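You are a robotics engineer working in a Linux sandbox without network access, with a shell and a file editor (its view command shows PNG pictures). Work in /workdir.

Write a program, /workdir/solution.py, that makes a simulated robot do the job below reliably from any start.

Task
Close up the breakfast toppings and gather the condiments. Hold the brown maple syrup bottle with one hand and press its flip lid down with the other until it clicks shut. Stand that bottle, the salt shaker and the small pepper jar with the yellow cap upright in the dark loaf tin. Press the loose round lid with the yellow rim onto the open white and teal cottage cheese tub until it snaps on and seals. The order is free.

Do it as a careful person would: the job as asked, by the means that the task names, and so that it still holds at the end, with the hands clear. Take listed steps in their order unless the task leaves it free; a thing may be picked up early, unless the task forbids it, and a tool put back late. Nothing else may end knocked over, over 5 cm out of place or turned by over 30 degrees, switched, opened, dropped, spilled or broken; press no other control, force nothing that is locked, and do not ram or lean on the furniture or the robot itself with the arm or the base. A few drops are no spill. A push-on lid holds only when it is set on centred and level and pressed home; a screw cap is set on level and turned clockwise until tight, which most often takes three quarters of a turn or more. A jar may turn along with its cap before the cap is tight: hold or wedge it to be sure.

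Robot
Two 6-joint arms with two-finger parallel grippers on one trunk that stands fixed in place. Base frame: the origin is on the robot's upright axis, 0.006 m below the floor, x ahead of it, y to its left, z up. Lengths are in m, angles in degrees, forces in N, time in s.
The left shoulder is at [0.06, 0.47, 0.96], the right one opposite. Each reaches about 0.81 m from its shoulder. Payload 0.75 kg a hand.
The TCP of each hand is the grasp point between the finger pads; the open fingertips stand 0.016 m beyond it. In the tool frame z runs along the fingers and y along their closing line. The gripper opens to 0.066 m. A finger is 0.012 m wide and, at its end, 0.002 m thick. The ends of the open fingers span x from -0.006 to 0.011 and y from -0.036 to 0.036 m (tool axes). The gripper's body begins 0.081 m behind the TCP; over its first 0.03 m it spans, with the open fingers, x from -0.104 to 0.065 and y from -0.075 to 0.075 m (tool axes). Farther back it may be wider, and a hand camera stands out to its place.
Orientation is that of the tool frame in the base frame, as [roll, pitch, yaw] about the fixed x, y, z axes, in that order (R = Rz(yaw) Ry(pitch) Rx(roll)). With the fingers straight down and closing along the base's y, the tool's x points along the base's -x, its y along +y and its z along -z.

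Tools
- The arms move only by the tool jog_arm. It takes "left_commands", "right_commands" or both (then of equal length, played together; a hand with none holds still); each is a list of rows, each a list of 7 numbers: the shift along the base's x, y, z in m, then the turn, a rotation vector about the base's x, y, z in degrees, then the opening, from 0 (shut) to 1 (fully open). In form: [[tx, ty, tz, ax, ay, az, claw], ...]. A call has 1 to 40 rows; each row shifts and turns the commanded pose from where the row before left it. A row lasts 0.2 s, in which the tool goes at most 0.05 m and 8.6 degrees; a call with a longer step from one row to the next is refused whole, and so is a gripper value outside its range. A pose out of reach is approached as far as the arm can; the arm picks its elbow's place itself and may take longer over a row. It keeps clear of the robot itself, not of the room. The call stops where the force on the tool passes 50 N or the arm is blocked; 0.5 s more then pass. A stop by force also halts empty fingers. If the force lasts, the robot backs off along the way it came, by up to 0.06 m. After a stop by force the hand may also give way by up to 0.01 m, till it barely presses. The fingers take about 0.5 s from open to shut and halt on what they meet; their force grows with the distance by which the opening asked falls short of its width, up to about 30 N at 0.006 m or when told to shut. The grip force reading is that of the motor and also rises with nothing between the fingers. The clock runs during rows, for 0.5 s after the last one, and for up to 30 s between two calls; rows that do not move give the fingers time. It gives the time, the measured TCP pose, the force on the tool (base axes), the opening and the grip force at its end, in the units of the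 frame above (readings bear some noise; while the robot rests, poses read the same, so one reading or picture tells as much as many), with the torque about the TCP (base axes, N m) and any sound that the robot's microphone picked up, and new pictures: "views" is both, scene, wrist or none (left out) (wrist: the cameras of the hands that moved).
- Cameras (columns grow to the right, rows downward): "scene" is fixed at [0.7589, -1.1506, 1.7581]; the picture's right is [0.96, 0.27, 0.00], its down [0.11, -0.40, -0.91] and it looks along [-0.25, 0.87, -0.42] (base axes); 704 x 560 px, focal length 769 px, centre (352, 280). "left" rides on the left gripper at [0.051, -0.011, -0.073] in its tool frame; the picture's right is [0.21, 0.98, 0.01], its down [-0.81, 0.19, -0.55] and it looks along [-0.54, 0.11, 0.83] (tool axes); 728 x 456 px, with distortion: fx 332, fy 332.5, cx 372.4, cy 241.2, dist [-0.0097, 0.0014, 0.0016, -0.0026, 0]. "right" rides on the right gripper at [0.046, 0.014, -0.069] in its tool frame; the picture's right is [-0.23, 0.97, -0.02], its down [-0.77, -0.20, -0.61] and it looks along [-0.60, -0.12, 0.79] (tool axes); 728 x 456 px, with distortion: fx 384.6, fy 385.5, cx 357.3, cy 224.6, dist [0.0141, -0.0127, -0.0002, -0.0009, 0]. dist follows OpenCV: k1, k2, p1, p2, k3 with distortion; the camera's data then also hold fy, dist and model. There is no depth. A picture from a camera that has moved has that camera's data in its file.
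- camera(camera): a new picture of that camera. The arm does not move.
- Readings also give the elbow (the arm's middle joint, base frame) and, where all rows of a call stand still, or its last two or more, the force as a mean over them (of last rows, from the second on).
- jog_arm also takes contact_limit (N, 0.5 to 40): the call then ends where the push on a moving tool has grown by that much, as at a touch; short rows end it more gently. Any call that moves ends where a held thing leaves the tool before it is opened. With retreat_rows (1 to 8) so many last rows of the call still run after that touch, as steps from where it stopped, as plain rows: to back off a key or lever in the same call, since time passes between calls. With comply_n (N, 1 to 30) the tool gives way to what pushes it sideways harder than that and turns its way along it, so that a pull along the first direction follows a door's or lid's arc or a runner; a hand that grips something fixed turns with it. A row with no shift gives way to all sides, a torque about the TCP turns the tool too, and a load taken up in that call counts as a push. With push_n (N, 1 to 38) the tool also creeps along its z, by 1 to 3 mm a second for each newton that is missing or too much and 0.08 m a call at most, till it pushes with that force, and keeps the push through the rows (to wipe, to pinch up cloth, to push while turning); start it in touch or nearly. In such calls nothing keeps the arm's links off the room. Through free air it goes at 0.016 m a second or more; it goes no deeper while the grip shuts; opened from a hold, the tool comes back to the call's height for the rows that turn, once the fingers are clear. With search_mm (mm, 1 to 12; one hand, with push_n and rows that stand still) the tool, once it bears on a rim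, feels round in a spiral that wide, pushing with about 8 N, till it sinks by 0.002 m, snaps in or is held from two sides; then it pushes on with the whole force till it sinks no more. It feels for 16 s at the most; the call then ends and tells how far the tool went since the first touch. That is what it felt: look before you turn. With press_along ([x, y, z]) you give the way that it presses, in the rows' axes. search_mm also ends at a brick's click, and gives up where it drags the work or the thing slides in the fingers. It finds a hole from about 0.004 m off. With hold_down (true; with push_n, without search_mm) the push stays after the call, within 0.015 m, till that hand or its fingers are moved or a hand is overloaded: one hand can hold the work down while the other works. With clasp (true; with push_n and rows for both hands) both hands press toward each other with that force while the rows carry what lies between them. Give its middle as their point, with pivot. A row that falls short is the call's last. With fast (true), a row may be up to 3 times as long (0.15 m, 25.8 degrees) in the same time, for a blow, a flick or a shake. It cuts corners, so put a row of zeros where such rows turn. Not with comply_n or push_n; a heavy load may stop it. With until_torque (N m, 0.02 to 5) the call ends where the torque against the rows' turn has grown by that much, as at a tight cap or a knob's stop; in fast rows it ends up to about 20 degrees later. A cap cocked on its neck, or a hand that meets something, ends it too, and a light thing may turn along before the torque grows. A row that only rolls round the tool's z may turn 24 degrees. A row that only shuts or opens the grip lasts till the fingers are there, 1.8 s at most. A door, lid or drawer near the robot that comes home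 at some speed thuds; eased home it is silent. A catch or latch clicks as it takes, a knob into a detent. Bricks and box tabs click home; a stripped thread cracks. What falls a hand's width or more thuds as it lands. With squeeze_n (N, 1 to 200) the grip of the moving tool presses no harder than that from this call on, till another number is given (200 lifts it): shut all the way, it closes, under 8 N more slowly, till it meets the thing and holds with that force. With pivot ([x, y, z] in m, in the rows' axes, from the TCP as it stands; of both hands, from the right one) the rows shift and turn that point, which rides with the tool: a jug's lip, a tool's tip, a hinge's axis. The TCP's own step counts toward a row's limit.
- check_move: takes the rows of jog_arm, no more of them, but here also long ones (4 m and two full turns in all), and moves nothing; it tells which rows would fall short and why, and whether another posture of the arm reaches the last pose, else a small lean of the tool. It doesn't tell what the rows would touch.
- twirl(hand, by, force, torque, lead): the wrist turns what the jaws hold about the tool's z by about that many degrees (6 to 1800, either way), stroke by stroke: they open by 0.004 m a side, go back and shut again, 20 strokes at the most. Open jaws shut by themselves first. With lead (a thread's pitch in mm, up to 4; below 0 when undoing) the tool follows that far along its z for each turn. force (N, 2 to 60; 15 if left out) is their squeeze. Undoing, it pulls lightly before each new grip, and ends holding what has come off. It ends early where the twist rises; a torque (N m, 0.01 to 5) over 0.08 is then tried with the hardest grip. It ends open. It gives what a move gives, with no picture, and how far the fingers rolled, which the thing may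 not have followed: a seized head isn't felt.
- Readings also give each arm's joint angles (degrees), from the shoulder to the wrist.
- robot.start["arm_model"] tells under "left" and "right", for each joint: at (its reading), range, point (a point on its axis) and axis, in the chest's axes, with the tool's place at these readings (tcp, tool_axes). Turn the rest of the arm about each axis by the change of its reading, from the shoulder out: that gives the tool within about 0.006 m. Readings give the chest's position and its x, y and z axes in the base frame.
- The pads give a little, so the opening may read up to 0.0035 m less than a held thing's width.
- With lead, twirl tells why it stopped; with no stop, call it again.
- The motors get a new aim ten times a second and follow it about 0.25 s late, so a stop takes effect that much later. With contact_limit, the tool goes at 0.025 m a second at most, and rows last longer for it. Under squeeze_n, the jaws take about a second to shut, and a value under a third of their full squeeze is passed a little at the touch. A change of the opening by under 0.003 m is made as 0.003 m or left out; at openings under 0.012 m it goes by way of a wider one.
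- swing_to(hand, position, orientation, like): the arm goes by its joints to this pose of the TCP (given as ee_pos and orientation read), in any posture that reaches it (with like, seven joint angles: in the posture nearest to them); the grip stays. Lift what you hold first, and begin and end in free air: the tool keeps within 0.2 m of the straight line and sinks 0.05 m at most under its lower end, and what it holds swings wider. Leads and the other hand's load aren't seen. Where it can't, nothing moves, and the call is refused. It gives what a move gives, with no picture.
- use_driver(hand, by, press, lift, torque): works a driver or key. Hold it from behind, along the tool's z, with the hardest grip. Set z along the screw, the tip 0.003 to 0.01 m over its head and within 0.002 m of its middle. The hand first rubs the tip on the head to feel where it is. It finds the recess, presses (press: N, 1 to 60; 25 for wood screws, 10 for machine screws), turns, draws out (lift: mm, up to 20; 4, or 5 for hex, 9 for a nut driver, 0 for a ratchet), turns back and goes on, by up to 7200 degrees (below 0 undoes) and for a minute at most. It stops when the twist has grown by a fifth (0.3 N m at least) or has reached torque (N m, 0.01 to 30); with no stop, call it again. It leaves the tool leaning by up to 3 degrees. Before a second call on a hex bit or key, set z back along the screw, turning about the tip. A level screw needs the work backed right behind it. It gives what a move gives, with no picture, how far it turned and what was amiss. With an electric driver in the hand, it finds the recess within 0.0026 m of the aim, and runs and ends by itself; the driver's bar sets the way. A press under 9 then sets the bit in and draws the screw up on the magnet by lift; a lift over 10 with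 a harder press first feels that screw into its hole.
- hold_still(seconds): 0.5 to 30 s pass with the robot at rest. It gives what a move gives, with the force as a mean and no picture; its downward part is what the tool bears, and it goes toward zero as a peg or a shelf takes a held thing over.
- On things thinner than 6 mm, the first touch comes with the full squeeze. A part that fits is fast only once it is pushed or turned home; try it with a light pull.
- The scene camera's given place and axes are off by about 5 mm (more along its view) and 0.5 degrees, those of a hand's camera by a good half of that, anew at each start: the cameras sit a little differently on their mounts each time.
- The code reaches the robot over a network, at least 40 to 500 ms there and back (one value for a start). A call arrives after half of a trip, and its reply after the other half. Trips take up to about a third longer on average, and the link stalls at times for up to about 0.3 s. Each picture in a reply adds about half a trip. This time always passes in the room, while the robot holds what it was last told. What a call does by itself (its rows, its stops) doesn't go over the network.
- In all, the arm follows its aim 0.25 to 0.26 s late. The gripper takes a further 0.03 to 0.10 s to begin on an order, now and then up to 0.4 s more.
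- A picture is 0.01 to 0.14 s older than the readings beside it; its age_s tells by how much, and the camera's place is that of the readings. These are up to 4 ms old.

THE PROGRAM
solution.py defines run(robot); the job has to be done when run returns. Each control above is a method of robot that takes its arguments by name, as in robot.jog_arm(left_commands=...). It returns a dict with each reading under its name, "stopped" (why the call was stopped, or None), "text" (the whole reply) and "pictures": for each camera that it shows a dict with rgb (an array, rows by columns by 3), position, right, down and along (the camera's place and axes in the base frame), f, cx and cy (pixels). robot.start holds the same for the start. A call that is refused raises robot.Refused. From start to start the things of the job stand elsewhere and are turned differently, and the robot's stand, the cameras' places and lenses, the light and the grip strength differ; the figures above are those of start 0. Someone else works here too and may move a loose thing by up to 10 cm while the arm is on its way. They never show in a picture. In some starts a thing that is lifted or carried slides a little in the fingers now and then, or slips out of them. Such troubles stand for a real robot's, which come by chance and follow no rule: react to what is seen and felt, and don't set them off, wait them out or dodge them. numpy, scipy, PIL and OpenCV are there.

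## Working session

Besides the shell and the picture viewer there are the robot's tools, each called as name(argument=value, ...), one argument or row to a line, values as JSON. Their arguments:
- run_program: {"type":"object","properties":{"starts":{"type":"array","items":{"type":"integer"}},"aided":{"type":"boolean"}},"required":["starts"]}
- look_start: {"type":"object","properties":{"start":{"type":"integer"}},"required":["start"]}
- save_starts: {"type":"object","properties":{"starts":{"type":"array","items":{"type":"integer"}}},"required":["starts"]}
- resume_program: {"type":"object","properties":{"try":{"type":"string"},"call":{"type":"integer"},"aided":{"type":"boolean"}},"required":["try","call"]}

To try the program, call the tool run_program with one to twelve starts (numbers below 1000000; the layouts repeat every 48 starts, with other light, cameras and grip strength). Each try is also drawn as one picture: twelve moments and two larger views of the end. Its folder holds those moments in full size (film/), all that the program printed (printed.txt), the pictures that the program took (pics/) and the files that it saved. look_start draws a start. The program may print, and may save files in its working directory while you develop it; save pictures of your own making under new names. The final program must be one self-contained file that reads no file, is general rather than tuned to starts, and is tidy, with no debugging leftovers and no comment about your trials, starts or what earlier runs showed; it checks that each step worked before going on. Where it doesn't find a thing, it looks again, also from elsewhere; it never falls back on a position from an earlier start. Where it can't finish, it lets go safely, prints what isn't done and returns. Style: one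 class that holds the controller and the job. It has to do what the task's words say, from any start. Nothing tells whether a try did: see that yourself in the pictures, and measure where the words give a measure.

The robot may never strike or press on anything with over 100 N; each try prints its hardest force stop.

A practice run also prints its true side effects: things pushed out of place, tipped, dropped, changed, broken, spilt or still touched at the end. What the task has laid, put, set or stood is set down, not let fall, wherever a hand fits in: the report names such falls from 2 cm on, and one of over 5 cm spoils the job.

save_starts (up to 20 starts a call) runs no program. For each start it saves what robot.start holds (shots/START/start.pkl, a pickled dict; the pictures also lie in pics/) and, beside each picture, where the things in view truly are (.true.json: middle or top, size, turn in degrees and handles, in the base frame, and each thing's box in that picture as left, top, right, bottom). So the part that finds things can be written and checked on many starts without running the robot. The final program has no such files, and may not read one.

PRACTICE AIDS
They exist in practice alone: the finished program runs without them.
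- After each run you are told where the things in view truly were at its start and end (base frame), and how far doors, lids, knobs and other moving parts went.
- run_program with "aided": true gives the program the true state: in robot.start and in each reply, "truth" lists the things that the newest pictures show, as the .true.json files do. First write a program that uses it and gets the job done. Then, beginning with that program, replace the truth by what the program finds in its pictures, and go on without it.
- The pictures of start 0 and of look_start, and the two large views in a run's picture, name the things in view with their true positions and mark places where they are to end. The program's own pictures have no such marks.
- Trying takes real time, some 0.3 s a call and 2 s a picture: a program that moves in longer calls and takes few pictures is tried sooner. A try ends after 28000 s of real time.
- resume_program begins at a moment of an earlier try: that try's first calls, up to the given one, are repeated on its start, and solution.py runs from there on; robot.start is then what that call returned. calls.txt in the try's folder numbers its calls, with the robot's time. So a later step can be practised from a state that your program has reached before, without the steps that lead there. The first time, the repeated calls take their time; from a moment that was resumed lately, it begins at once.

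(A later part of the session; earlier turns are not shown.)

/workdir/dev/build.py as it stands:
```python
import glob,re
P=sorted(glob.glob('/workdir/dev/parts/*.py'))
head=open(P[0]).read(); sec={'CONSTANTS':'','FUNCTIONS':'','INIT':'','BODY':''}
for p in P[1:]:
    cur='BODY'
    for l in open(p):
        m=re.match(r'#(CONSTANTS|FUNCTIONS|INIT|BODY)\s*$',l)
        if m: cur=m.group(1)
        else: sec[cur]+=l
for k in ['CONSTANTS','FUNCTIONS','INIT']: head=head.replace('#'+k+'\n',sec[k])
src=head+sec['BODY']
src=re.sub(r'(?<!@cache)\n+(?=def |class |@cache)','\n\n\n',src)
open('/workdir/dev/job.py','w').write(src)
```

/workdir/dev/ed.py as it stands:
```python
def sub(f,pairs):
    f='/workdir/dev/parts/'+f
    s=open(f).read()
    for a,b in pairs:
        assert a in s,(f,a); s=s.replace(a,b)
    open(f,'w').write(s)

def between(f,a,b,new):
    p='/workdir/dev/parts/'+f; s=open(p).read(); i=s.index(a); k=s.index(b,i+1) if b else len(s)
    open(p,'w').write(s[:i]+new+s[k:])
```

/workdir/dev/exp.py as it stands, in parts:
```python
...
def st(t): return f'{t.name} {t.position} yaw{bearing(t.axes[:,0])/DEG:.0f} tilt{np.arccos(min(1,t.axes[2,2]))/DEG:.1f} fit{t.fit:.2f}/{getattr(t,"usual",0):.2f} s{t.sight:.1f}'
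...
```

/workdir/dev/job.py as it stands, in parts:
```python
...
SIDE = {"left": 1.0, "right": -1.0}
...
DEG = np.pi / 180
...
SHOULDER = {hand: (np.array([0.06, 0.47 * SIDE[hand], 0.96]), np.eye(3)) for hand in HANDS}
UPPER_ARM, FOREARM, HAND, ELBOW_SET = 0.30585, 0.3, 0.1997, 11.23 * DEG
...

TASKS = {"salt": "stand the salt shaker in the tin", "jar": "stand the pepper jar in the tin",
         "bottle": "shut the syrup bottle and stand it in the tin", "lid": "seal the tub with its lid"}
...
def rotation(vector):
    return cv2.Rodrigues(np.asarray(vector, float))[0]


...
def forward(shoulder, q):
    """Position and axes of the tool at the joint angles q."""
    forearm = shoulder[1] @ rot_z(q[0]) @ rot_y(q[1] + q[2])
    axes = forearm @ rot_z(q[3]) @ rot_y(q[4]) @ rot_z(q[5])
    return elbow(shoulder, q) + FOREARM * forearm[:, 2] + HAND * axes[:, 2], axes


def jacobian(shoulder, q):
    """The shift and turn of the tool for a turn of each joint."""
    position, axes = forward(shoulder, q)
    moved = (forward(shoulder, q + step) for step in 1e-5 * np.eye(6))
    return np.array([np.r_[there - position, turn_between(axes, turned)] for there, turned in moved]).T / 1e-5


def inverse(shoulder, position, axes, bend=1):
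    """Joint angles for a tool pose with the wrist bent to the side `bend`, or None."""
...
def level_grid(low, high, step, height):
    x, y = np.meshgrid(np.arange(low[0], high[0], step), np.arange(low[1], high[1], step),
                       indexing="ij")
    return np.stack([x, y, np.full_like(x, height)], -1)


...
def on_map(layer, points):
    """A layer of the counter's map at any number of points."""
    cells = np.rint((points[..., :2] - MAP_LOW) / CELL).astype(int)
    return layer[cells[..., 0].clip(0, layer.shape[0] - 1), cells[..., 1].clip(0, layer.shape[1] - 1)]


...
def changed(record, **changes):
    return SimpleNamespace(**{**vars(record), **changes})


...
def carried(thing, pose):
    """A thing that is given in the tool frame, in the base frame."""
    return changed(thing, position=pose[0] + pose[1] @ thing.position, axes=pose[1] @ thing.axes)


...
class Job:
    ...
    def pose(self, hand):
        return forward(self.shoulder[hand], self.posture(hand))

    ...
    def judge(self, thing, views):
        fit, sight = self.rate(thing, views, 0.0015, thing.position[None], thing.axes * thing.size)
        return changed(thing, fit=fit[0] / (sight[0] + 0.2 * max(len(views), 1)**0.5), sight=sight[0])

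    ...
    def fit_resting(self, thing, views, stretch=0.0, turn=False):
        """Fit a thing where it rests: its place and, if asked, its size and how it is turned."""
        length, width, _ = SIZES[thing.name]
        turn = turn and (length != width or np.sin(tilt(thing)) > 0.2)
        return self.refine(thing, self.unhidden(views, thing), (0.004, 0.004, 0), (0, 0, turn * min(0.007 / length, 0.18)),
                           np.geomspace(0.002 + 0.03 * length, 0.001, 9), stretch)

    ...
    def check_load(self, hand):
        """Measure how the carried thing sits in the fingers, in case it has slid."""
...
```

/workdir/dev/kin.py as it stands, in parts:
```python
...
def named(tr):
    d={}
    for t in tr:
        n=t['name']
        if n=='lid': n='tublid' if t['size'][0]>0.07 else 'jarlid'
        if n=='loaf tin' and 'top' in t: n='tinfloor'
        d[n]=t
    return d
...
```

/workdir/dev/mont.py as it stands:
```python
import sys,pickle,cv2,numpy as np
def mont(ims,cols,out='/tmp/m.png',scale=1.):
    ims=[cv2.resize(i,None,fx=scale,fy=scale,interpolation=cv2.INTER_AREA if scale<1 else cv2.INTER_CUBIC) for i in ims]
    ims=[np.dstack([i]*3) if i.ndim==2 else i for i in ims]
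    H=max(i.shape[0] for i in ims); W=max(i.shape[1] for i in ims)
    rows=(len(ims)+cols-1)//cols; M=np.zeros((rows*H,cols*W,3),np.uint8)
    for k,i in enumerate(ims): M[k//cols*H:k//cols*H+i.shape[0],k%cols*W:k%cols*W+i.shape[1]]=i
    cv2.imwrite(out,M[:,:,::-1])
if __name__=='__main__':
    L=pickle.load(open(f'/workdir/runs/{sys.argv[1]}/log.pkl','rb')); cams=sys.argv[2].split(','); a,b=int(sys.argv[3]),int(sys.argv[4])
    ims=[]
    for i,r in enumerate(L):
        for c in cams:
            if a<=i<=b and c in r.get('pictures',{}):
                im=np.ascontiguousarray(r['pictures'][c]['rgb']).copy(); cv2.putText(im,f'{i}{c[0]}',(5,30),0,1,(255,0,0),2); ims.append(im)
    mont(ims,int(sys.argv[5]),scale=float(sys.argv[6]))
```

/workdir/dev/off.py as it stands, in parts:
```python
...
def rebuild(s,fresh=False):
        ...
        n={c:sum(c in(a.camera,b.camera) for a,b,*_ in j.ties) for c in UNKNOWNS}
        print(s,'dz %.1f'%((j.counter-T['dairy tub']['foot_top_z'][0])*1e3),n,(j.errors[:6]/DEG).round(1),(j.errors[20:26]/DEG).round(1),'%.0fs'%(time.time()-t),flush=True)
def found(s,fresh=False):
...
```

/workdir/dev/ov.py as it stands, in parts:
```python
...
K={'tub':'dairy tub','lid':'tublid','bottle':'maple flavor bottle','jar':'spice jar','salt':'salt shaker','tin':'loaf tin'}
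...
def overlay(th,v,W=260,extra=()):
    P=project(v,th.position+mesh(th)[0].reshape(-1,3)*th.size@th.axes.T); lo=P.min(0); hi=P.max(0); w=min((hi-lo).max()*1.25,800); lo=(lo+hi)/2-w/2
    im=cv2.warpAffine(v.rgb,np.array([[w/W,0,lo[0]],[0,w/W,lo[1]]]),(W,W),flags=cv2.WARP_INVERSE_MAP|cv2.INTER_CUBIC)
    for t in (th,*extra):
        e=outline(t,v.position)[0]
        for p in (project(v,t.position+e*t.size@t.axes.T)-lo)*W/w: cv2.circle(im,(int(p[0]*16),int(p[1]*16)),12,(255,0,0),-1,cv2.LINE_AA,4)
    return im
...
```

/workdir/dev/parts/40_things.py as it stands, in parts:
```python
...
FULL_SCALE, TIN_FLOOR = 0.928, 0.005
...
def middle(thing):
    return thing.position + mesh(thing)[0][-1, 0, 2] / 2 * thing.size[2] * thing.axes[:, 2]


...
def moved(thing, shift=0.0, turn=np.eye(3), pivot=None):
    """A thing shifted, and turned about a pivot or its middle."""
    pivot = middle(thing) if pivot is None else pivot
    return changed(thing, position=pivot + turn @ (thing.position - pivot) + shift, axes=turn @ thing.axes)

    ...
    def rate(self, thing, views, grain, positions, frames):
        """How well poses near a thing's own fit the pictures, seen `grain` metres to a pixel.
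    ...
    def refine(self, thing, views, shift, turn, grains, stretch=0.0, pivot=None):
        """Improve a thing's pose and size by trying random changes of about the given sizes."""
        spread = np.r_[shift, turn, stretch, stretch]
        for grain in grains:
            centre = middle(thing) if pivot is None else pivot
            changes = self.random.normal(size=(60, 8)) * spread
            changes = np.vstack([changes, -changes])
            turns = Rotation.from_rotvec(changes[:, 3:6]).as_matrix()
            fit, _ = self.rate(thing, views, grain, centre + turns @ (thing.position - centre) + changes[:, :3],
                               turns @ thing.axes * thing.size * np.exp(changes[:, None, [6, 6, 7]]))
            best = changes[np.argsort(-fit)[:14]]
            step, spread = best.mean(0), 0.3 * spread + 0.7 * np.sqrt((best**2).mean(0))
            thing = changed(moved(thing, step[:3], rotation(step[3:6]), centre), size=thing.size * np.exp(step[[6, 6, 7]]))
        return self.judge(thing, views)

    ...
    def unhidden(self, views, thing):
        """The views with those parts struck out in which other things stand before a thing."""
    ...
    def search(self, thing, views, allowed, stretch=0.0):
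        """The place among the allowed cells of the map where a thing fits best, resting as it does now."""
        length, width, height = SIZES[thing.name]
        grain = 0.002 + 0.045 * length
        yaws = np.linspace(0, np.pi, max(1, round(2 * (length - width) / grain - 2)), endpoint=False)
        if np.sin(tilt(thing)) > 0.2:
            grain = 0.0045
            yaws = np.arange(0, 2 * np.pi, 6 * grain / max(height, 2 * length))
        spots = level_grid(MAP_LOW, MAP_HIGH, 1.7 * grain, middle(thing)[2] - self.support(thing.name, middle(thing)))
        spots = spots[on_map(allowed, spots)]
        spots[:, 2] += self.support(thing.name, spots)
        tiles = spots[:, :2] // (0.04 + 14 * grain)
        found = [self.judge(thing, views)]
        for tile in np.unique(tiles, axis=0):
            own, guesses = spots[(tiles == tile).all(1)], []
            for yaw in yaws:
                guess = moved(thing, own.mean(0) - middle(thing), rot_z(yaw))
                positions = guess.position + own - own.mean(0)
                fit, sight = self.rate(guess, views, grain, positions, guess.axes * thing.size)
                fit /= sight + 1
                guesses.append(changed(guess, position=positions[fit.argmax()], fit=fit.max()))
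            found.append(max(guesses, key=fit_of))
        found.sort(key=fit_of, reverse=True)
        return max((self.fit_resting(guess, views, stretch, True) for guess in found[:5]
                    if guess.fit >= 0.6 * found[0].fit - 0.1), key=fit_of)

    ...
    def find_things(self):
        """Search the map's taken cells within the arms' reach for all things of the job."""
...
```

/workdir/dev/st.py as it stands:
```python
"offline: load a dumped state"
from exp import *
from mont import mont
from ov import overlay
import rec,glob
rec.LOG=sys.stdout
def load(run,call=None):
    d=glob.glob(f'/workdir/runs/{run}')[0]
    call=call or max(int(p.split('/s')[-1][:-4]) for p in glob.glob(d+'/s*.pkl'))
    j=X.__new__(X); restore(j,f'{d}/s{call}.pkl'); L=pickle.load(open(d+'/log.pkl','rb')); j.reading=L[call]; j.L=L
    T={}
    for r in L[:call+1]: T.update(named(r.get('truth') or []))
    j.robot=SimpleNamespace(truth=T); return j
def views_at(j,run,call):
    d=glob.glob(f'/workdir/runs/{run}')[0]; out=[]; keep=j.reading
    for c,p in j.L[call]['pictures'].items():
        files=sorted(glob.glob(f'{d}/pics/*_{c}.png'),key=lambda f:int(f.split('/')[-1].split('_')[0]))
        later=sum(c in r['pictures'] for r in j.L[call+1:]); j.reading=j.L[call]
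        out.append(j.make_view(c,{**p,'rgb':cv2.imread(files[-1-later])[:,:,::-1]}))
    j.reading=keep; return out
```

```bash
cd /workdir/dev && export OMP_NUM_THREADS=1 OPENBLAS_NUM_THREADS=1; stat -c '%y %n' ../runs/03[5-7]*/film.png | sort | cut -c12-19,36-; for s in 102 1 2 4 5 7; do echo $s $(ls ../runs/037_start$s/pics/*.png | wc -l) $(grep STATE ../runs/037_start$s/dev.txt | tail -1); done; cat > fr.py <<'E'
import pickle,sys,glob,numpy as np
from job import *
np.set_printoptions(precision=3,suppress=True,linewidth=200)
def J(r,h):
    q=np.delete(r[h+'_joint angles'],2)*DEG; q[[0,3,5]]*=-SIDE[h]; return q
def data(run,h):
    L=pickle.load(open(f'/workdir/runs/{run}/log.pkl','rb')); q=J(L[0],h); p,R=forward(SHOULDER[h],q); out=[]; aim=q; dirs=np.zeros(6)
    for i,r in enumerate(L[1:],1):
        kw=r['call'][1]
        if h+'_commands' not in kw: continue
        if r['stopped'] or 'push_n' in kw or 'out of reach' in r['text']: break
        a0=aim
        for row in kw[h+'_commands']:
            p=p+row[:3]; R=rotation(np.array(row[3:6])*DEG)@R
        aim=inverse(SHOULDER[h],p,R)
        if aim is None: break
        q0=q; q=J(r,h); tau=jacobian(SHOULDER[h],q).T@np.r_[r[h+'_contact_force'],r[h+'_moment']]
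        out.append((i,q,aim-q,tau,q-q0,r[h+'_grasp_force'],aim-a0))
    return [np.array(c) for c in zip(*out)]
def grav(q):
    u,f=np.sin(q[:,1]+ELBOW_SET),np.sin(q[:,1]+q[:,2]); c=np.cos(q[:,1]+q[:,2])
    w=f*np.cos(q[:,4])+c*np.cos(q[:,3])*np.sin(q[:,4]); w5=f*np.cos(q[:,3])*np.cos(q[:,4])+c*np.sin(q[:,4]); w4=f*np.sin(q[:,3])*np.sin(q[:,4])
    return [np.zeros((len(q),0)),np.c_[u,f,w],np.c_[f,w],np.c_[w4],np.c_[w5],np.zeros((len(q),0))]
if __name__=='__main__':
  for run,h in (('037_start1','left'),('037_start2','left'),('037_start4','left'),('037_start102','right')):
    i,q,d,tau,dq,g,da=data(run,h); G=grav(q); print(run,h,len(i))
    for k in range(6):
        A=np.c_[tau[:,k],G[k],np.ones(len(q))]; c=np.linalg.lstsq(A,d[:,k]/DEG,rcond=None)[0]; m=(np.abs(dq[:,k])>.15*DEG)&(g<5)&(np.abs(dq).max(1)<10*DEG)
        print('  ',k,'deg/Nm,grav..',c,'res %.2f'%(A@c-d[:,k]/DEG).std(),'|d|%.2f'%(d[:,k].std()/DEG),'fric',np.percentile(-tau[m,k]*np.sign(dq[m,k]),[10,30,50,70,90]) if m.any() else '')
E
python fr.py; python - <<'E'
import pickle
L=pickle.load(open('/workdir/runs/037_start102/log.pkl','rb'))
for i in range(163,168): print(i,[round(r[6]*66,1) for r in L[i]['call'][1]['right_commands']],L[i]['right_width'],L[i]['right_grasp_force'])
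E
```

```text
00:00:00 ../runs/035_start33/film.png
00:00:00 ../runs/036_start102/film.png
00:00:00 ../runs/037_start1/film.png
00:00:00 ../runs/037_start102/film.png
00:00:00 ../runs/037_start2/film.png
00:00:00 ../runs/037_start4/film.png
00:00:00 ../runs/037_start5/film.png
00:00:00 ../runs/037_start7/film.png
102 207 STATE at call 377 cpu 110
1 112 STATE at call 287 cpu 81
2 219 STATE at call 413 cpu 110
4 154 STATE at call 297 cpu 91
5 152 STATE at call 317 cpu 123
7 75 STATE at call 208 cpu 66
037_start1 left 122
   0 deg/Nm,grav.. [0.031 0.097] res 0.38 |d|0.38 fric [-2.317 -1.228 -0.5    0.188  0.82 ]
   1 deg/Nm,grav.. [-0.212  0.11   1.639 -0.156 -2.084] res 0.77 |d|0.90 fric [-0.532  0.526  0.854  1.433  2.185]
   2 deg/Nm,grav.. [-0.039 -4.448 -0.604  4.165] res 0.79 |d|0.88 fric [0.776 1.805 3.069 4.356 4.55 ]
   3 deg/Nm,grav.. [-0.037 -0.004 -0.238] res 0.60 |d|0.60 fric [-0.629 -0.226 -0.001  0.421  0.989]
   4 deg/Nm,grav.. [-0.047  0.268 -0.266] res 0.58 |d|0.60 fric [-1.397  0.965  2.244  3.016  3.623]
   5 deg/Nm,grav.. [-0.605  0.287] res 0.53 |d|0.53 fric [-0.044 -0.023  0.012  0.026  0.058]
163 [np.float64(44.2), np.float64(44.2), np.float64(44.2)] 0.0437 0.0
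164 [np.float64(30.2)] 0.0299 0.8
165 [np.float64(22.9), np.float64(22.9)] 0.0209 25.9
166 [np.float64(22.9)] 0.0207 24.9
167 [np.float64(22.9), np.float64(22.9), np.float64(22.9), np.float64(22.9), np.float64(22.9)] 0.023 0.1Traceback (most recent call last):
  File "/workdir/dev/fr.py", line 26, in <module>
    i,q,d,tau,dq,g,da=data(run,h); G=grav(q); print(run,h,len(i))
    ^^^^^^^^^^^^^^^^^
ValueError: not enough values to unpack (expected 7, got 0)
```

```bash
cd /workdir/dev && export OMP_NUM_THREADS=1 OPENBLAS_NUM_THREADS=1; python - <<'E'
from fr import *
np.set_printoptions(precision=2,suppress=True,linewidth=200)
i,q,d,tau,dq,g,da=data('037_start1','left')
for k in list(range(0,8))+list(range(20,44))+list(range(110,120)): print(i[k],'d',d[k]/DEG,'tau',tau[k].round(1),'dq',(dq[k]/DEG).round(1))
L=pickle.load(open(f'/workdir/runs/037_start2/log.pkl','rb')); print([l for l in L[1]['text'].split('\n') if 'reach' in l])
E
```

```text
1 d [ 0.    0.46 -0.52  0.01  0.25  0.02] tau [0.1 0.3 3.3 0.1 1.4 0. ] dq [  0.    4.3 -13.7   0.    9.7   0. ]
2 d [ 0.3  -1.67  0.82 -0.89 -1.34  0.22] tau [ 0.1 -0.1 -3.4  0.  -2.3  0. ] dq [ -60.2   -5.6    0.7    0.8  -24.4 -100.4]
3 d [ 0.5  -1.57  0.82 -0.89 -1.04  0.62] tau [ 0.3 -0.3 -3.8  0.2 -2.4  0. ] dq [-0.2 -0.1  0.   0.  -0.3 -0.4]
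4 d [ 0.67  0.31 -0.18 -0.94  0.27  0.95] tau [-1.1  0.7  3.7  0.5  2.3 -0.1] dq [ 34.4  11.1  -9.7 -32.8  16.7  64.6]
5 d [ 0.37  0.21 -0.08 -0.64  0.17  0.75] tau [-1.2  0.7  3.3  0.4  2.  -0.1] dq [ 0.3  0.1 -0.1 -0.3  0.1  0.2]
6 d [ 1.37 -1.15  0.72 -1.34 -0.76  0.85] tau [ 0.4  0.  -3.3  0.4 -1.8  0. ] dq [ -5.2 -27.9  20.2  32.9 -11.  -64.3]
7 d [ 1.47 -1.05  0.62 -1.54 -0.66  0.95] tau [ 0.4 -0.3 -3.4  0.4 -1.9  0. ] dq [-0.1 -0.1  0.1  0.2 -0.1 -0.1]
8 d [ 0.57 -0.23  0.01 -0.31 -0.73 -0.25] tau [ 1.5  1.2  4.4 -1.   3.6  0. ] dq [  3.3  41.9 -30.3  38.7   1.3  -7.9]
21 d [-1.03 -0.89  0.51  0.79  0.05 -0.55] tau [ 0.3  0.  -3.5  0.3 -2.6 -0. ] dq [0. 0. 0. 0. 0. 0.]
23 d [ 0.34  0.   -1.1  -0.34 -0.3   0.55] tau [ 2.6 -0.7  3.1 -1.   3.  -0. ] dq [-134.3   56.5    6.7   68.5  -49.9 -150.1]
24 d [ 0.34 -0.1  -1.1  -0.34 -0.3   0.55] tau [ 2.6 -0.4  3.5 -1.2  3.1 -0. ] dq [0.  0.1 0.  0.  0.  0. ]
25 d [ 0.41 -0.24 -0.47 -0.25 -0.32  0.25] tau [ 0.3 -1.4  0.1 -0.   1.  -0. ] dq [ 2.3  0.3 -2.3 -0.9 -1.3  1.5]
26 d [ 0.43 -0.24 -0.47 -0.98 -0.06  0.98] tau [-0.3 -2.2 -1.5  0.7 -0.2  0. ] dq [ 0.1  0.   0.  -0.2  0.1 -0.1]
27 d [ 0.35 -0.24 -0.47 -0.2  -0.2   0.42] tau [ 2.2 -0.7  3.  -0.8  2.4 -0. ] dq [ 0.1  0.   0.  -1.5  0.4  1.3]
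28 d [ 0.28 -0.24 -0.47 -0.02 -0.35  0.05] tau [ 1.8 -1.1  1.9 -0.5  2.1 -0. ] dq [ 0.   0.   0.   0.6  0.  -0.2]
29 d [ 0.38  0.04 -0.82  0.03 -0.52  0.19] tau [ 2.2 -0.9  3.  -1.   3.  -0.1] dq [ 3.6  4.  -2.4  2.4 -4.  -1. ]
30 d [ 0.4  -0.26 -0.62 -0.11 -0.58  0.39] tau [ 1.2 -1.6  1.6 -0.6  2.2 -0.1] dq [ 0.2  0.3 -0.2  0.1 -0.7  0. ]
31 d [ 0.25 -0.26 -0.62 -0.31 -0.04  0.31] tau [ 1.9 -1.5  1.2 -0.3  1.6 -0. ] dq [ 0.   0.   0.   0.6  0.  -0.2]
32 d [ 0.1  -0.26 -0.62 -0.41 -0.1   0.54] tau [ 1.6 -1.   1.3 -0.2  1.4  0. ] dq [ 0.   0.   0.  -0.1  0.6 -0.3]
33 d [ 0.1  -0.26 -0.62 -0.41 -0.3   0.44] tau [ 3.4 -0.3  3.5 -0.9  2.7 -0. ] dq [0.  0.  0.  0.  0.2 0.1]
34 d [ 0.11 -2.98 -1.28 -0.43  0.07  0.78] tau [-0.1  6.7  3.6 -1.5 -0.9  0. ] dq [-0.1 -1.2 -1.8 -3.3  1.1  5.2]
35 d [ 0.17 -0.06 -1.97 -0.61  0.44  0.89] tau [ 2.   2.9  6.2 -0.4  5.   0. ] dq [ 37.2  11.2 -37.3 -35.  -15.9  58.5]
36 d [ 0.17 -0.06 -1.97 -0.61  0.44  0.89] tau [ 2.   2.8  6.2 -0.4  5.   0. ] dq [0. 0. 0. 0. 0. 0.]
37 d [ 0.14 -0.11 -1.95 -0.36  0.78  0.62] tau [ 2.4  3.   6.2 -0.3  4.9  0.1] dq [ 0.3  1.2 -0.4 -0.1 -0.6  0.2]
38 d [ 0.08 -0.4  -1.04 -0.92  0.04  1.09] tau [ 1.1  0.1  2.3 -0.1  1.8  0.1] dq [  0.    1.5  13.6  14.2 -10.9 -16.9]
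39 d [-0.01 -0.5  -1.04 -0.64 -0.1   0.71] tau [ 2.1 -0.3  2.2 -0.2  1.8 -0.1] dq [-0.3  0.1  0.   1.6  0.  -1.5]
40 d [-0.15 -0.5  -1.04 -0.7   0.12  1.03] tau [ 0.2 -1.1 -0.3  0.   0.4 -0.1] dq [-0.1  0.   0.   1.5 -0.2 -1.8]
41 d [ 0.29 -0.39 -0.71 -1.24 -0.27  1.47] tau [-0.3 -2.2 -1.8  0.2 -0.4 -0.1] dq [-0.1  0.3  1.3 -0.1 -1.7 -0.1]
42 d [ 0.29 -0.39 -0.71 -1.64 -0.27  1.67] tau [ 1.2  0.1  1.  -0.1  0.7 -0. ] dq [ 0.   0.   0.   0.4  0.  -0.2]
43 d [-0.09 -2.7  -0.22 -0.44  0.02  0.54] tau [-2.   2.9 -2.7  0.2 -2.5 -0.1] dq [ -1.6 -10.2  14.3   6.8  -1.2  -8.4]
44 d [ 0.28 -0.44  0.28 -1.08 -0.98  1.13] tau [-1.6  2.2  5.8  0.3  4.3 -0.1] dq [ 14.1  -5.2 -17.3 -79.5  25.3 -59.2]
45 d [ 0.28 -0.44  0.28 -1.08 -0.98  1.13] tau [-1.8  2.3  6.   0.2  4.5 -0.1] dq [0. 0. 0. 0. 0. 0.]
130 d [ 0.25  0.34  0.12 -1.05  0.25  0.62] tau [ 0.3 -2.1 -1.9 -0.5 -0.7  0.1] dq [ 29.2  -0.8  -0.4 -78.8  25.7   3.5]
131 d [ 0.25  0.34  0.12 -1.05  0.25  0.62] tau [-0.  -2.3 -1.8 -0.6 -0.5  0. ] dq [0. 0. 0. 0. 0. 0.]
132 d [ 0.11 -0.39 -0.04 -0.64 -0.84  0.45] tau [ 2.5  2.2  5.7 -0.3  4.8 -0.1] dq [-41.1  15.2 -26.7  77.9   8.8 -75.9]
133 d [ 0.11 -0.39  0.06 -0.64 -0.84  0.15] tau [ 2.1  2.1  5.  -0.3  4.1 -0. ] dq [ 0.   0.  -0.1  0.   0.   0.3]
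134 d [ 0.43 -1.04 -0.19 -0.25  0.35  0.54] tau [-0.1  1.8  1.5 -0.1 -0.6 -0.1] dq [ 63.2 -53.3  29.3 -28.8  30.9 112.9]
280 d [-0.33 -1.85  1.31 -0.1  -1.21  0.15] tau [-3.  -0.   3.9  0.6  4.3  0.1] dq [-20.8  53.6 -20.3 -47.9 -37.2 -67.5]
281 d [-0.33 -1.85  1.31 -0.1  -1.21  0.15] tau [-2.9  0.2  4.2  0.8  4.5  0.1] dq [0. 0. 0. 0. 0. 0.]
282 d [-0.73 -1.32  0.52  0.93 -0.44 -0.76] tau [ 0.5  1.6  5.7 -0.2  4.7 -0. ] dq [-31.   -4.7  -1.9  55.4  -6.2 -20.1]
283 d [-0.73 -1.32  0.62  0.93 -0.44 -0.76] tau [ 0.6  1.7  5.7 -0.1  4.6 -0. ] dq [ 0.   0.  -0.1  0.   0.   0. ]
284 d [-0.23 -2.1   1.93  0.37 -0.66  0.37] tau [-4.4  1.3  4.7  0.6  5.4  0. ] dq [ 36.4  15.1 -14.3 -60.5   8.6 -41. ]
[]
```

```bash
cd /workdir/dev && for s in 037_start1 037_start4 037_start7 037_start2; do echo == $s; awk '/PINCHPLAN/{n++} n>=2' ../runs/$s/dev.txt | awk '/LOAD lid/{print; exit} 1' | grep -v 'settle\|take_pic' | sed 's/lay_lid\///; s/take_steps\///; s/      TRUE tublid/     T/' | cut -c1-135 | tail -n +5; done; head -3 ../runs/037_start2/dev.txt | cut -c1-400
```

```text
== 037_start1
  #153 389.1 line r6 [0.2449, -0.273, 0.9041] F[-2.3, 1.8, 7.4] w0.0437 0.0  
  #155 391.1 line r1 [0.2433, -0.2758, 0.8971] F[-0.9, 1.7, 8.4] w0.0298 0.2  
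     T [0.281, -0.268, 0.894] by [3. 0. 0.] tilt 0 yaw -101.0 
  #156 392.7 line r2 [0.2393, -0.2776, 0.9106] F[1.0, -2.6, 0.8] w0.0213 2.1 stopped in row 2 (right hand): the held thing left the too
     T [0.28, -0.269, 0.901] by [-1. -1.  7.] tilt 8 yaw -100.0 
  #157 393.5 line r1 [0.2397, -0.2769, 0.9087] F[-0.3, -9.4, 0.4] w0.0215 2.5  
  #158 395.5 line r3 [0.2438, -0.2753, 0.9278] F[1.1, -2.0, -0.3] w0.0173 0.1 stopped in row 3 (right hand): the held thing left the to
     T [0.286, -0.268, 0.91] by [ 5.  1. 10.] tilt 19 yaw -101.0 
  #159 396.3 line r1 [0.2436, -0.276, 0.9239] F[1.7, -3.6, 2.9] w0.0173 0.0  
     T [0.287, -0.269, 0.908] by [ 1. -1. -2.] tilt 17 yaw -101.0 
  #160 398.2 line r3 [0.2503, -0.2742, 0.9439] F[0.4, -3.1, 2.5] w0.0106 28.4 stopped in row 3 (right hand): the held thing left the to
     T [0.291, -0.267, 0.919] by [ 4.  2. 11.] tilt 31 yaw -100.0 
  #161 399.0 line r1 [0.2493, -0.2744, 0.9425] F[-6.1, -9.4, 7.7] w0.0108 28.1  
  #162 400.0 line r2 [0.2553, -0.2759, 0.9486] F[-2.6, 1.4, -6.6] w0.0106 7.2  
     T [0.294, -0.269, 0.922] by [ 4. -1.  4.] tilt 35 yaw -99.0 
  #163 401.5 line r2 [0.2619, -0.2753, 0.9563] F[0.7, 0.4, -9.5] w0.0087 6.1  
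     T [0.297, -0.269, 0.926] by [3. 0. 4.] tilt 43 yaw -99.0 
  #164 402.7 attempt/set_fingers r3 [0.2631, -0.2757, 0.9588] F[2.4, 1.4, -5.7] w0.0074 27.5  
     T [0.296, -0.269, 0.928] by [-1.  0.  2.] tilt 45 yaw -98.0 
  #165 404.1 attempt/line r4 [0.2618, -0.2743, 1.0042] F[1.3, 0.6, -8.9] w0.0061 27.8  
     T [0.287, -0.269, 0.969] by [-9.  0. 41.] tilt 58 yaw -97.0 
  #166 408.7 lower_lid/hover/go r19 [0.4572, -0.2055, 1.0791] F[-8.9, -13.0, -3.1] w0.0061 27.7  
     T [0.492, -0.212, 1.058] by [205.  57.  89.] tilt 33 yaw -118.0 
CONFIRM tub [ 0.4885 -0.2119  0.8876] yaw0 tilt0.0 fit0.61/0.61 s9.3 shift [-0.2 -0.1  0. ]
LOAD lid SLID [-2.   0.6 12.4] [-0.4 -4.2 -0.2] fit 0.45 vs true [16.2 -5.2 -2.6] 31 33
== 037_start4
  #128 344.0 line r6 [0.3173, -0.2638, 0.9337] F[-1.6, 2.5, 6.6] w0.0447 0.0  
  #129 345.4 line r1 [0.3182, -0.2626, 0.9306] F[0.5, 3.0, 7.0] w0.0306 0.1  
     T [0.353, -0.259, 0.922] by [3. 1. 0.] tilt 0 yaw -90.0 
  #130 347.1 line r2 [0.3137, -0.2635, 0.9457] F[0.4, 1.0, 0.9] w0.0213 4.5 stopped in row 2 (right hand): the held thing left the tool
     T [0.351, -0.259, 0.931] by [-2.  0.  9.] tilt 9 yaw -91.0 
  #131 348.1 line r1 [0.315, -0.2629, 0.9426] F[-4.9, -9.1, -0.4] w0.0216 4.9  
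     T [0.353, -0.259, 0.929] by [ 2.  0. -2.] tilt 7 yaw -91.0 
  #132 350.0 line r3 [0.3183, -0.2635, 0.9636] F[0.0, 0.3, 0.9] w0.0147 19.3 stopped in row 3 (right hand): the held thing left the too
     T [0.357, -0.259, 0.94] by [ 4.  0. 11.] tilt 20 yaw -91.0 
  #133 350.9 line r1 [0.3186, -0.2634, 0.9633] F[-2.6, 1.2, 12.5] w0.0147 19.3  
  #134 352.2 line r2 [0.3233, -0.2621, 0.9706] F[-1.9, 0.1, -8.1] w0.0141 4.8  
     T [0.362, -0.257, 0.943] by [5. 2. 3.] tilt 25 yaw -91.0 
  #135 353.6 line r3 [0.3328, -0.2612, 0.9867] F[-0.5, 1.1, -8.4] w0.0105 4.2  
     T [0.367, -0.257, 0.952] by [5. 0. 9.] tilt 37 yaw -90.0 
  #136 355.2 line r2 [0.3381, -0.2631, 0.9946] F[0.7, -2.0, -7.1] w0.0087 4.7  
     T [0.369, -0.259, 0.957] by [ 2. -2.  5.] tilt 44 yaw -89.0 
  #137 356.7 attempt/set_fingers r3 [0.3386, -0.2632, 0.9949] F[-1.2, 0.4, -6.2] w0.0081 27.8  
  #138 358.2 attempt/line r4 [0.3388, -0.2631, 1.0398] F[0.1, 1.0, -10.2] w0.0078 27.9  
     T [0.368, -0.258, 1.001] by [-1.  1. 44.] tilt 46 yaw -88.0 
  #139 363.3 lower_lid/hover/go r21 [0.5825, -0.1021, 1.117] F[-15.8, -17.0, -6.3] w0.0078 28.1  
     T [0.627, -0.105, 1.094] by [259. 153.  93.] tilt 23 yaw -97.0 
CONFIRM tub [ 0.6167 -0.1078  0.9173] yaw0 tilt0.0 fit0.71/0.71 s10.0 shift [-0.1 -0.2  0. ]
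LOAD lid SLID [-3.3 -5.7  5.2] [  6.6 -13.8   2.5] fit 0.63 vs true [ 7.   1.6 -0.4] 24 23
== 037_start7
  #136 333.6 line r6 [0.229, -0.2258, 0.9146] F[-3.0, 1.1, 7.6] w0.0446 0.1  
  #137 334.9 line r1 [0.2304, -0.2264, 0.912] F[-1.5, 0.1, 9.7] w0.0312 0.7  
     T [0.264, -0.218, 0.906] by [3. 0. 0.] tilt 0 yaw -144.0 
  #138 336.7 line r2 [0.228, -0.222, 0.9292] F[-1.1, -2.5, -1.4] w0.0232 0.1 stopped in row 2 (right hand): the held thing left the too
     T [0.266, -0.215, 0.915] by [2. 3. 9.] tilt 10 yaw -146.0 
  #139 337.4 line r1 [0.2274, -0.2265, 0.9241] F[1.1, 0.2, 5.8] w0.0232 0.1  
     T [0.266, -0.218, 0.912] by [ 0. -3. -3.] tilt 7 yaw -144.0 
  #140 339.2 line r3 [0.2313, -0.2246, 0.9435] F[-0.6, -3.4, -0.6] w0.0148 17.2 stopped in row 3 (right hand): the held thing left the 
     T [0.271, -0.216, 0.923] by [ 5.  2. 11.] tilt 20 yaw -143.0 
  #141 340.0 line r1 [0.2311, -0.2244, 0.9424] F[-6.0, -5.2, 8.9] w0.015 17.9  
  #142 341.0 line r2 [0.2351, -0.2247, 0.9525] F[-0.5, 1.3, -8.5] w0.0141 4.7  
     T [0.274, -0.216, 0.927] by [3. 0. 5.] tilt 25 yaw -142.0 
  #143 342.6 line r3 [0.2434, -0.2277, 0.9676] F[0.3, -0.3, -9.2] w0.0104 3.4  
     T [0.278, -0.218, 0.936] by [ 4. -2.  9.] tilt 37 yaw -137.0 
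  #144 343.7 line r2 [0.2498, -0.2263, 0.9736] F[-1.9, 1.9, -7.6] w0.0089 3.9  
     T [0.282, -0.218, 0.939] by [4. 0. 3.] tilt 43 yaw -135.0 
  #145 345.1 attempt/set_fingers r3 [0.2511, -0.2267, 0.9746] F[-1.3, 0.9, -5.0] w0.0082 22.9  
  #146 346.4 attempt/line r4 [0.2496, -0.2261, 1.0212] F[2.6, 2.3, -8.7] w0.0068 23.1  
     T [0.271, -0.218, 0.98] by [-11.   0.  40.] tilt 58 yaw -126.0 
  #147 350.6 lower_lid/hover/go r17 [0.4527, -0.118, 1.0987] F[-8.8, -13.8, -2.6] w0.0068 22.4  
     T [0.488, -0.116, 1.073] by [217. 102.  93.] tilt 34 yaw -150.0 
CONFIRM tub [ 0.4756 -0.1107  0.8999] yaw0 tilt0.0 fit0.71/0.71 s9.3 shift [0.1 0.  0. ]
LOAD lid SLID [-3.9  0.8  4.6] [ 0.2  5.  -1.4] fit 0.48 vs true [5.9 5.1 1. ] 31 34
== 037_start2
  #149 404.3 line l6 [0.2663, 0.2087, 0.9216] F[-0.6, -2.9, 8.0] w0.0439 0.0  
  #150 405.8 line l1 [0.2671, 0.2087, 0.9183] F[-2.6, 1.1, 9.3] w0.0302 1.0  
     T [0.302, 0.205, 0.913] by [4. 1. 0.] tilt 0 yaw -62.0 
  #151 407.7 line l2 [0.2652, 0.2077, 0.9353] F[1.3, 5.3, -2.7] w0.0232 0.1 stopped in row 2 (left hand): the held thing left the tool;
     T [0.303, 0.204, 0.922] by [ 1. -1.  9.] tilt 10 yaw -61.0 
  #152 408.7 line l1 [0.2651, 0.2089, 0.9307] F[-0.4, -3.4, 6.4] w0.0232 0.0  
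     T [0.303, 0.205, 0.919] by [ 0.  1. -3.] tilt 7 yaw -62.0 
  #153 410.7 line l3 [0.2675, 0.2071, 0.9506] F[-0.3, 0.7, 0.8] w0.0149 29.5 stopped in row 3 (left hand): the held thing left the tool
     T [0.307, 0.204, 0.931] by [ 4. -1. 12.] tilt 20 yaw -62.0 
  #154 411.6 line l1 [0.2678, 0.2073, 0.9504] F[-1.6, 2.6, 10.2] w0.0148 29.1  
  #155 412.8 line l2 [0.2696, 0.2077, 0.9569] F[-0.2, 0.4, -9.7] w0.0146 8.8  
     T [0.309, 0.205, 0.934] by [2. 1. 3.] tilt 24 yaw -63.0 
  #156 414.1 line l3 [0.281, 0.2102, 0.9746] F[0.6, -0.1, -9.2] w0.0106 6.8  
     T [0.316, 0.206, 0.944] by [ 7.  1. 10.] tilt 37 yaw -66.0 
  #157 415.1 line l2 [0.2873, 0.21, 0.9815] F[0.5, 0.9, -8.5] w0.0088 7.9  
     T [0.319, 0.206, 0.948] by [3. 0. 4.] tilt 43 yaw -68.0 
  #158 416.7 attempt/set_fingers l3 [0.2885, 0.2101, 0.9828] F[0.8, 0.9, -7.3] w0.0081 32.8  
  #159 418.2 attempt/line l4 [0.2875, 0.2093, 1.0294] F[0.3, 0.5, -9.8] w0.0079 32.7  
     T [0.318, 0.206, 0.995] by [-1.  0. 47.] tilt 46 yaw -69.0 
  #160 423.9 lower_lid/hover/go l24 [0.574, 0.3352, 1.1067] F[-15.8, 9.7, -3.8] w0.0077 33.1  
     T [0.612, 0.353, 1.088] by [294. 147.  93.] tilt 23 yaw -38.0 
CONFIRM tub [0.6008 0.3428 0.9082] yaw0 tilt0.0 fit0.62/0.62 s8.0 shift [-0.1  0.1  0. ]
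LOAD lid SLID [ 3.9 11.1 30.8] [-0.8  2.1  0.6] fit 0.43 vs true [24.2 15.2 -3.5] 30 23
STEP take_stock []
  #1 1.3 take_stock/take_stock/raise_hands l3 [0.1974, 0.3735, 1.2622] F[2.2, -2.4, -1.5] w0.0661 0.1 r3 [0.3021, -0.4699, 1.2033] F[-9.3, -1.5, -14.8] w0.0661 0.1  
  #2 3.6 take_stock/take_stock/survey l8 [0.2102, 0.2084, 1.2473] F[1.3, -0.4, 8.4] w0.0661 0.1 r8 [0.1963, -0.6072, 1.2529] F[4.9, -2.1, 10.0] w0.0661 0.0  
```

```bash
cd /workdir/dev && export OMP_NUM_THREADS=1 OPENBLAS_NUM_THREADS=1; cat > cl.py <<'E'
from st import *
import re
def case(run):
    t=open(f'/workdir/runs/{run}/dev.txt').read(); t=t[:t.index('LOAD lid')]
    call=int(re.findall(r'  #(\d+) ',t)[-1]); s=int(re.findall(r'STATE at call (\d+)',t)[-1]); j=load(run,s); V=views_at(j,run,call); j.reading=j.L[call]
    h=[v.camera for v in V if v.camera!='scene'][0]; lid=j.things.pop('lid'); j.views=[]
    radius,upper=lid.size[0]*SIZES['lid'][0],np.sign(j.pose(h)[1][2,1])
    j.load[h]=changed(lid,axes=rotation([-upper*80*DEG,0,0]),position=np.array([0,-0.012*upper,radius-0.006]))
    for r in j.L[:call+1]: j.robot.truth.update(named(r.get('truth') or []))
    j.take_pictures=lambda *a,**k:V; j.notice=lambda v:False
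    return j,h,V
if __name__=='__main__':
    ims=[]
    for run in sys.argv[1:]:
        j,h,V=case(run); a=carried(j.load[h],j.pose(h)); j.check_load(h); b=carried(j.load[h],j.pose(h))
        ims+=[overlay(t,v,300) for v in V for t in (a,b)]
    mont(ims,4)
E
python cl.py 037_start1 037_start2 037_start4
```

```text
LOAD lid SLID [-2.2  0.7  9.2] [-0.1 -2.6 -0.5] fit 0.45 vs true [13.4 -4.  -1.6] 31 33
LOAD lid SLID [ 3.5  9.3 16.5] [-2.   3.5  1.2] fit 0.47 vs true [12.2  7.8 -0.1] 29 23
LOAD lid SLID [ 4.5 -8.5  3. ] [ 3.6 -9.7  1.7] fit 0.61 vs true [ 6.  -6.1  3. ] 27 23
```

View /tmp/m.png

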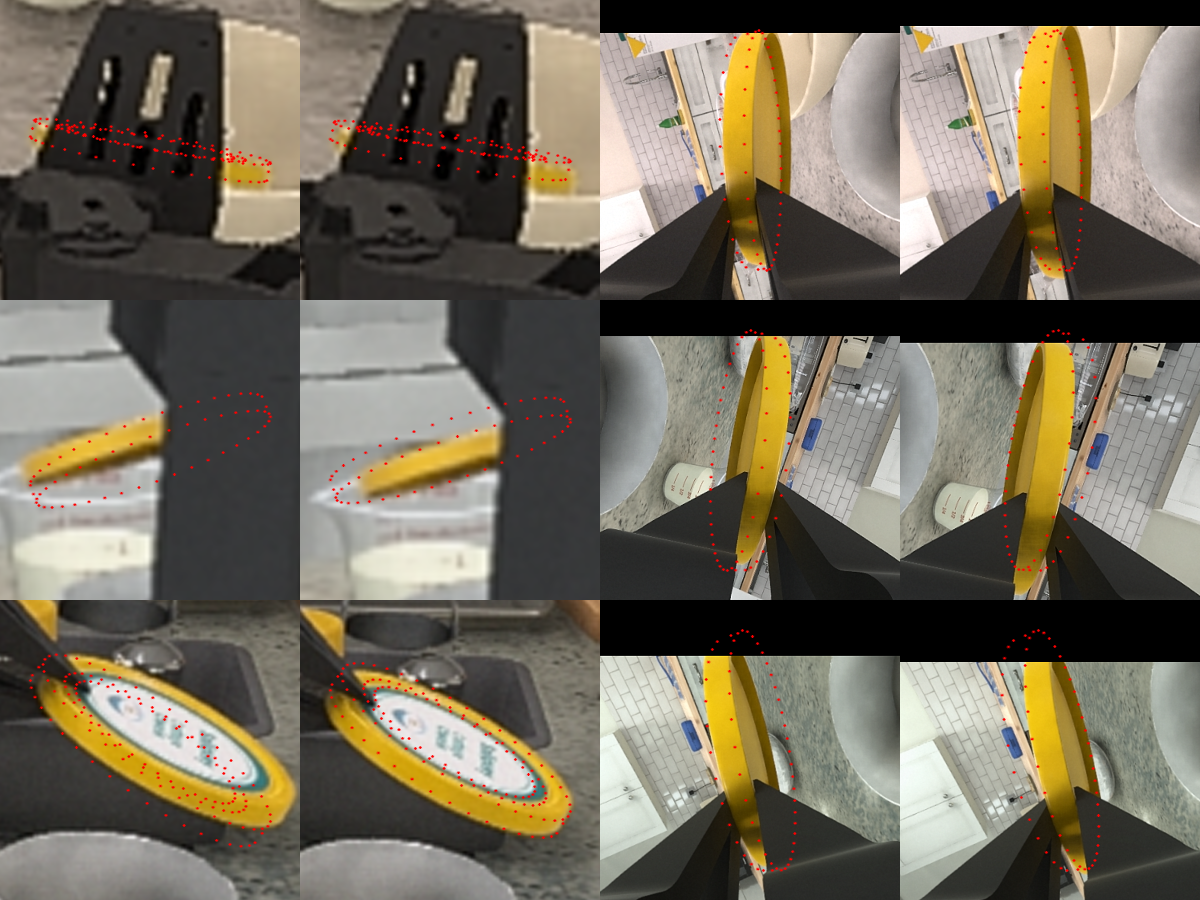

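```bash
cd /workdir/dev && export OMP_NUM_THREADS=1 OPENBLAS_NUM_THREADS=1; cat >> st.py <<'E'
import re
def states(run): return sorted(int(p.split('/s')[-1][:-4]) for p in glob.glob(f'/workdir/runs/{run}/s[0-9]*.pkl'))
def surveyed(run):
    "state after take_stock with its views; truth as at the start"
    c=states(run)[0]; j=load(run,c); j.views=[v for k in range(c+1) for v in views_at(j,run,k)]; T={}
    for r in j.L[::-1]: T.update(named(r.get('truth') or []))
    j.T=T; return j
E
python - <<'E'
from st import *
j=surveyed('037_start5'); t=j.T['salt shaker']; print(t); s=j.things['salt']
g=changed(s,position=np.r_[t['centre'][:2],j.counter],size=np.full(3,j.counter/FULL_SCALE))
f=j.fit_resting(g,j.views,0.04); print(st(f),f.size)
V=sorted(j.views,key=lambda v:-j.judge(f,[v]).sight/np.linalg.norm(v.position-f.position))[:10]
print([(v.camera[0],round(j.judge(f,[v]).fit,2),round(j.judge(f,[v]).sight,2)) for v in V])
mont([overlay(f,v,240) for v in V],5)
grid = level_grid(MAP_LOW, MAP_HIGH, CELL, j.counter)
depth = CELL * ndimage.distance_transform_edt(ndimage.maximum_filter(j.clutter, 9)); print(on_map(depth,f.position),on_map(j.clutter,f.position))
import json
R=[]
for p in glob.glob('/workdir/shots/*/pics/*.true.json'):
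    T=named(json.load(open(p)) if isinstance(json.load(open(p)),list) else json.load(open(p))['things'])
    if 'salt shaker' in T: a=T['salt shaker']; R.append(np.array(a['size'])/(a['foot_top_z'][0]/FULL_SCALE)/[.0454,.0454,.0948])
print(np.percentile(R,[0,10,50,90,100],axis=0))
E
```

```text
{'name': 'salt shaker', 'centre': [0.336, -0.002, 0.878], 'size': [0.044, 0.044, 0.091], 'yaw': 131.0, 'tilt': 0, 'foot_top_z': [0.832, 0.923]}
salt [ 0.3363 -0.0009  0.8317] yaw0 tilt0.0 fit0.42/0.30 s8.9 [0.9676 0.9676 0.9565]
[('r', 0.43, 1.0), ('l', 0.1, 1.0), ('r', 0.45, 1.0), ('l', 0.36, 1.0), ('l', 0.33, 1.0), ('r', 0.51, 1.0), ('l', -0.06, 1.0), ('r', 0.44, 1.0), ('l', -0.06, 1.0), ('r', 0.44, 0.6)]
0.023048861143232218 0.09
[[0.9095 0.9095 0.9247]
 [0.9395 0.9395 0.9358]
 [0.9906 0.9906 0.9978]
 [1.0663 1.0663 1.0594]
 [1.081  1.081  1.0841]]
```

View /tmp/m.png

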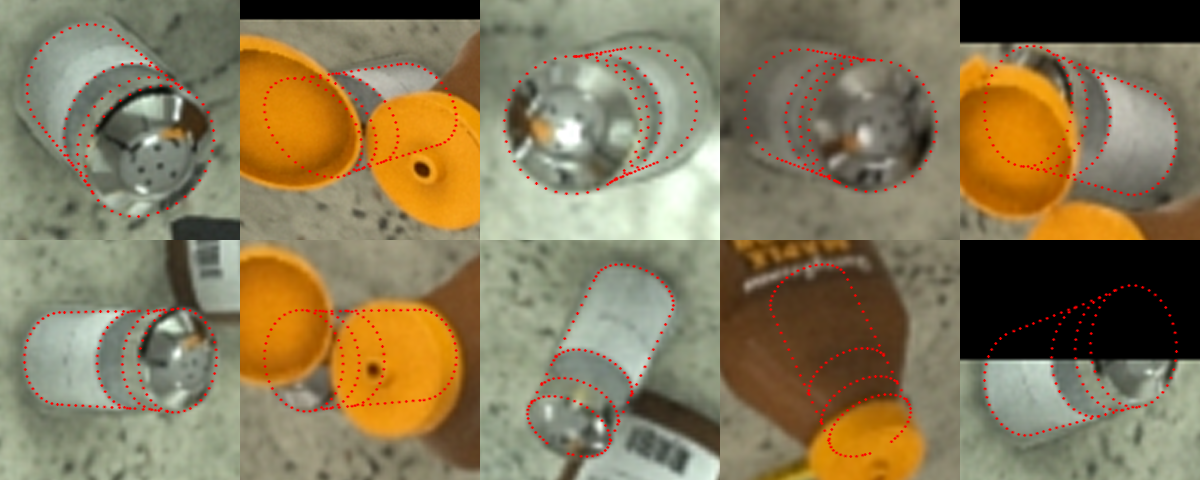

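```bash
cd /workdir/dev && export OMP_NUM_THREADS=1 OPENBLAS_NUM_THREADS=1; python - <<'E'
from ed import *
sub('40_things.py',[("""            thing = changed(moved(thing, step[:3], rotation(step[3:6]), centre), size=thing.size * np.exp(step[[6, 6, 7]]))
""","""            size = np.clip(thing.size * np.exp(step[[6, 6, 7]]), *np.array([0.88, 1.12]) * self.counter / FULL_SCALE)
            thing = changed(moved(thing, step[:3], rotation(step[3:6]), centre), size=size)
"""),
("""            own, guesses = spots[(tiles == tile).all(1)], []
""","""            own, guesses = spots[(tiles == tile).all(1)], []
            clear = self.unhidden(views, moved(thing, own.mean(0) - middle(thing)))
"""),("self.rate(guess, views, grain, positions, guess.axes * thing.size)","self.rate(guess, clear, grain, positions, guess.axes * thing.size)"),
("found[:5]","found[:8]")])
E
python build.py; cat > ft.py <<'E'
from st import *
from ov import rebuild
for s in sys.argv[1:]:
    if s.isdigit(): j,T=rebuild(int(s))
    else: j=surveyed(s); T=j.T
    C=[]; fr=j.fit_resting
    def f(t,*a): r=fr(t,*a); C.append((t,r)); return r
    j.fit_resting=f
    t0=time.time(); j.find_things()
    S=[(round(t.fit,2),round(r.fit,2),'*'*int(np.linalg.norm((r.position-T['salt shaker']['centre'])[:2])<.012)) for t,r in C if t.name=='salt']
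    print(s,'%.0fs'%(time.time()-t0),'|'.join(f"{n} {t.fit:.2f} {np.linalg.norm((t.position-T[K[n]]['centre'])[:2])*1e3:.0f}" for n,t in j.things.items() if K[n] in T),' '.join(f'{a}>{b}{c}' for a,b,c in S[:4]),flush=True)
E
python ft.py 037_start5 037_start1 037_start2 037_start4 0 3 9 12 & python ft.py 037_start7 13 22 30 33 36 37 46; wait
```

```text
037_start7 31s tin 0.60 3|bottle 0.64 1|tub 0.71 3|lid 0.79 3|jar 0.58 2|salt 0.48 2 0.4>0.48* 0.25>0.47* 0.21>0.25 0.19>0.19
037_start5 35s tin 0.69 2|bottle 0.64 2|tub 0.64 2|lid 0.73 2|jar 0.67 1|salt 0.42 1 0.27>0.42* 0.27>0.42* 0.18>0.19 0.18>0.22
13 36s tin 0.70 1|bottle 0.63 2|tub 0.74 1|lid 0.77 1|jar 0.64 2|salt 0.46 2 0.34>0.46* 0.24>0.26 0.24>0.25 0.2>0.22
037_start1 35s tin 0.66 7|bottle 0.68 6|tub 0.61 6|lid 0.81 5|jar 0.64 8|salt 0.53 6 0.41>0.53* 0.22>0.53* 0.19>0.2 0.18>0.2
037_start2 25s tin 0.62 5|bottle 0.62 3|tub 0.62 4|lid 0.78 3|jar 0.71 3|salt 0.52 3 0.39>0.52* 0.19>0.21 0.19>0.2 0.19>0.22
22 37s tin 0.67 3|bottle 0.60 3|tub 0.66 4|lid 0.76 4|jar 0.64 3|salt 0.44 2 0.38>0.44* 0.24>0.44* 0.19>0.18 0.18>0.2
30 21s tin 0.53 6|bottle 0.45 6|tub 0.43 7|lid 0.34 7|jar 0.50 5|salt 0.41 6 0.35>0.41* 0.21>0.41* 0.16>0.15 0.14>0.17
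037_start4 33s tin 0.60 8|bottle 0.56 7|tub 0.71 7|lid 0.80 6|jar 0.64 7|salt 0.50 6 0.37>0.5* 0.16>0.15 0.16>0.13 0.15>0.17
0 26s tin 0.62 4|bottle 0.65 4|tub 0.69 4|lid 0.78 4|jar 0.61 4|salt 0.47 4 0.37>0.47* 0.22>0.22 0.21>0.25 0.17>0.25
33 30s tin 0.63 1|bottle 0.54 1|tub 0.51 1|lid 0.79 1|jar 0.61 1|salt 0.39 2 0.28>0.39* 0.19>0.19 0.17>0.17 0.17>0.19
36 16s tin 0.57 4|bottle 0.48 3|tub 0.49 4|lid 0.41 4|jar 0.53 4|salt 0.40 3 0.3>0.4* 0.2>0.4* 0.19>0.21 0.18>0.21
3 35s tin 0.72 3|bottle 0.60 2|tub 0.55 4|lid 0.57 3|jar 0.62 1|salt 0.45 3 0.32>0.45* 0.27>0.45* 0.2>0.19 0.19>0.19
9 18s tin 0.63 7|bottle 0.57 6|tub 0.46 8|lid 0.55 7|jar 0.60 7|salt 0.47 7 0.39>0.47* 0.21>0.22 0.2>0.2 0.19>0.2
37 37s tin 0.69 4|bottle 0.64 3|tub 0.57 6|lid 0.79 5|jar 0.66 3|salt 0.48 6 0.42>0.48* 0.25>0.48* 0.2>0.21 0.2>0.22
46 35s tin 0.68 6|bottle 0.55 2|tub 0.65 9|lid 0.73 7|jar 0.66 5|salt 0.44 6 0.34>0.44* 0.26>0.44* 0.22>0.24 0.2>0.22
12 37s tin 0.67 2|bottle 0.62 4|tub 0.64 2|lid 0.77 3|jar 0.68 3|salt 0.39 3 0.29>0.39* 0.21>0.23 0.2>0.23 0.2>0.21
```

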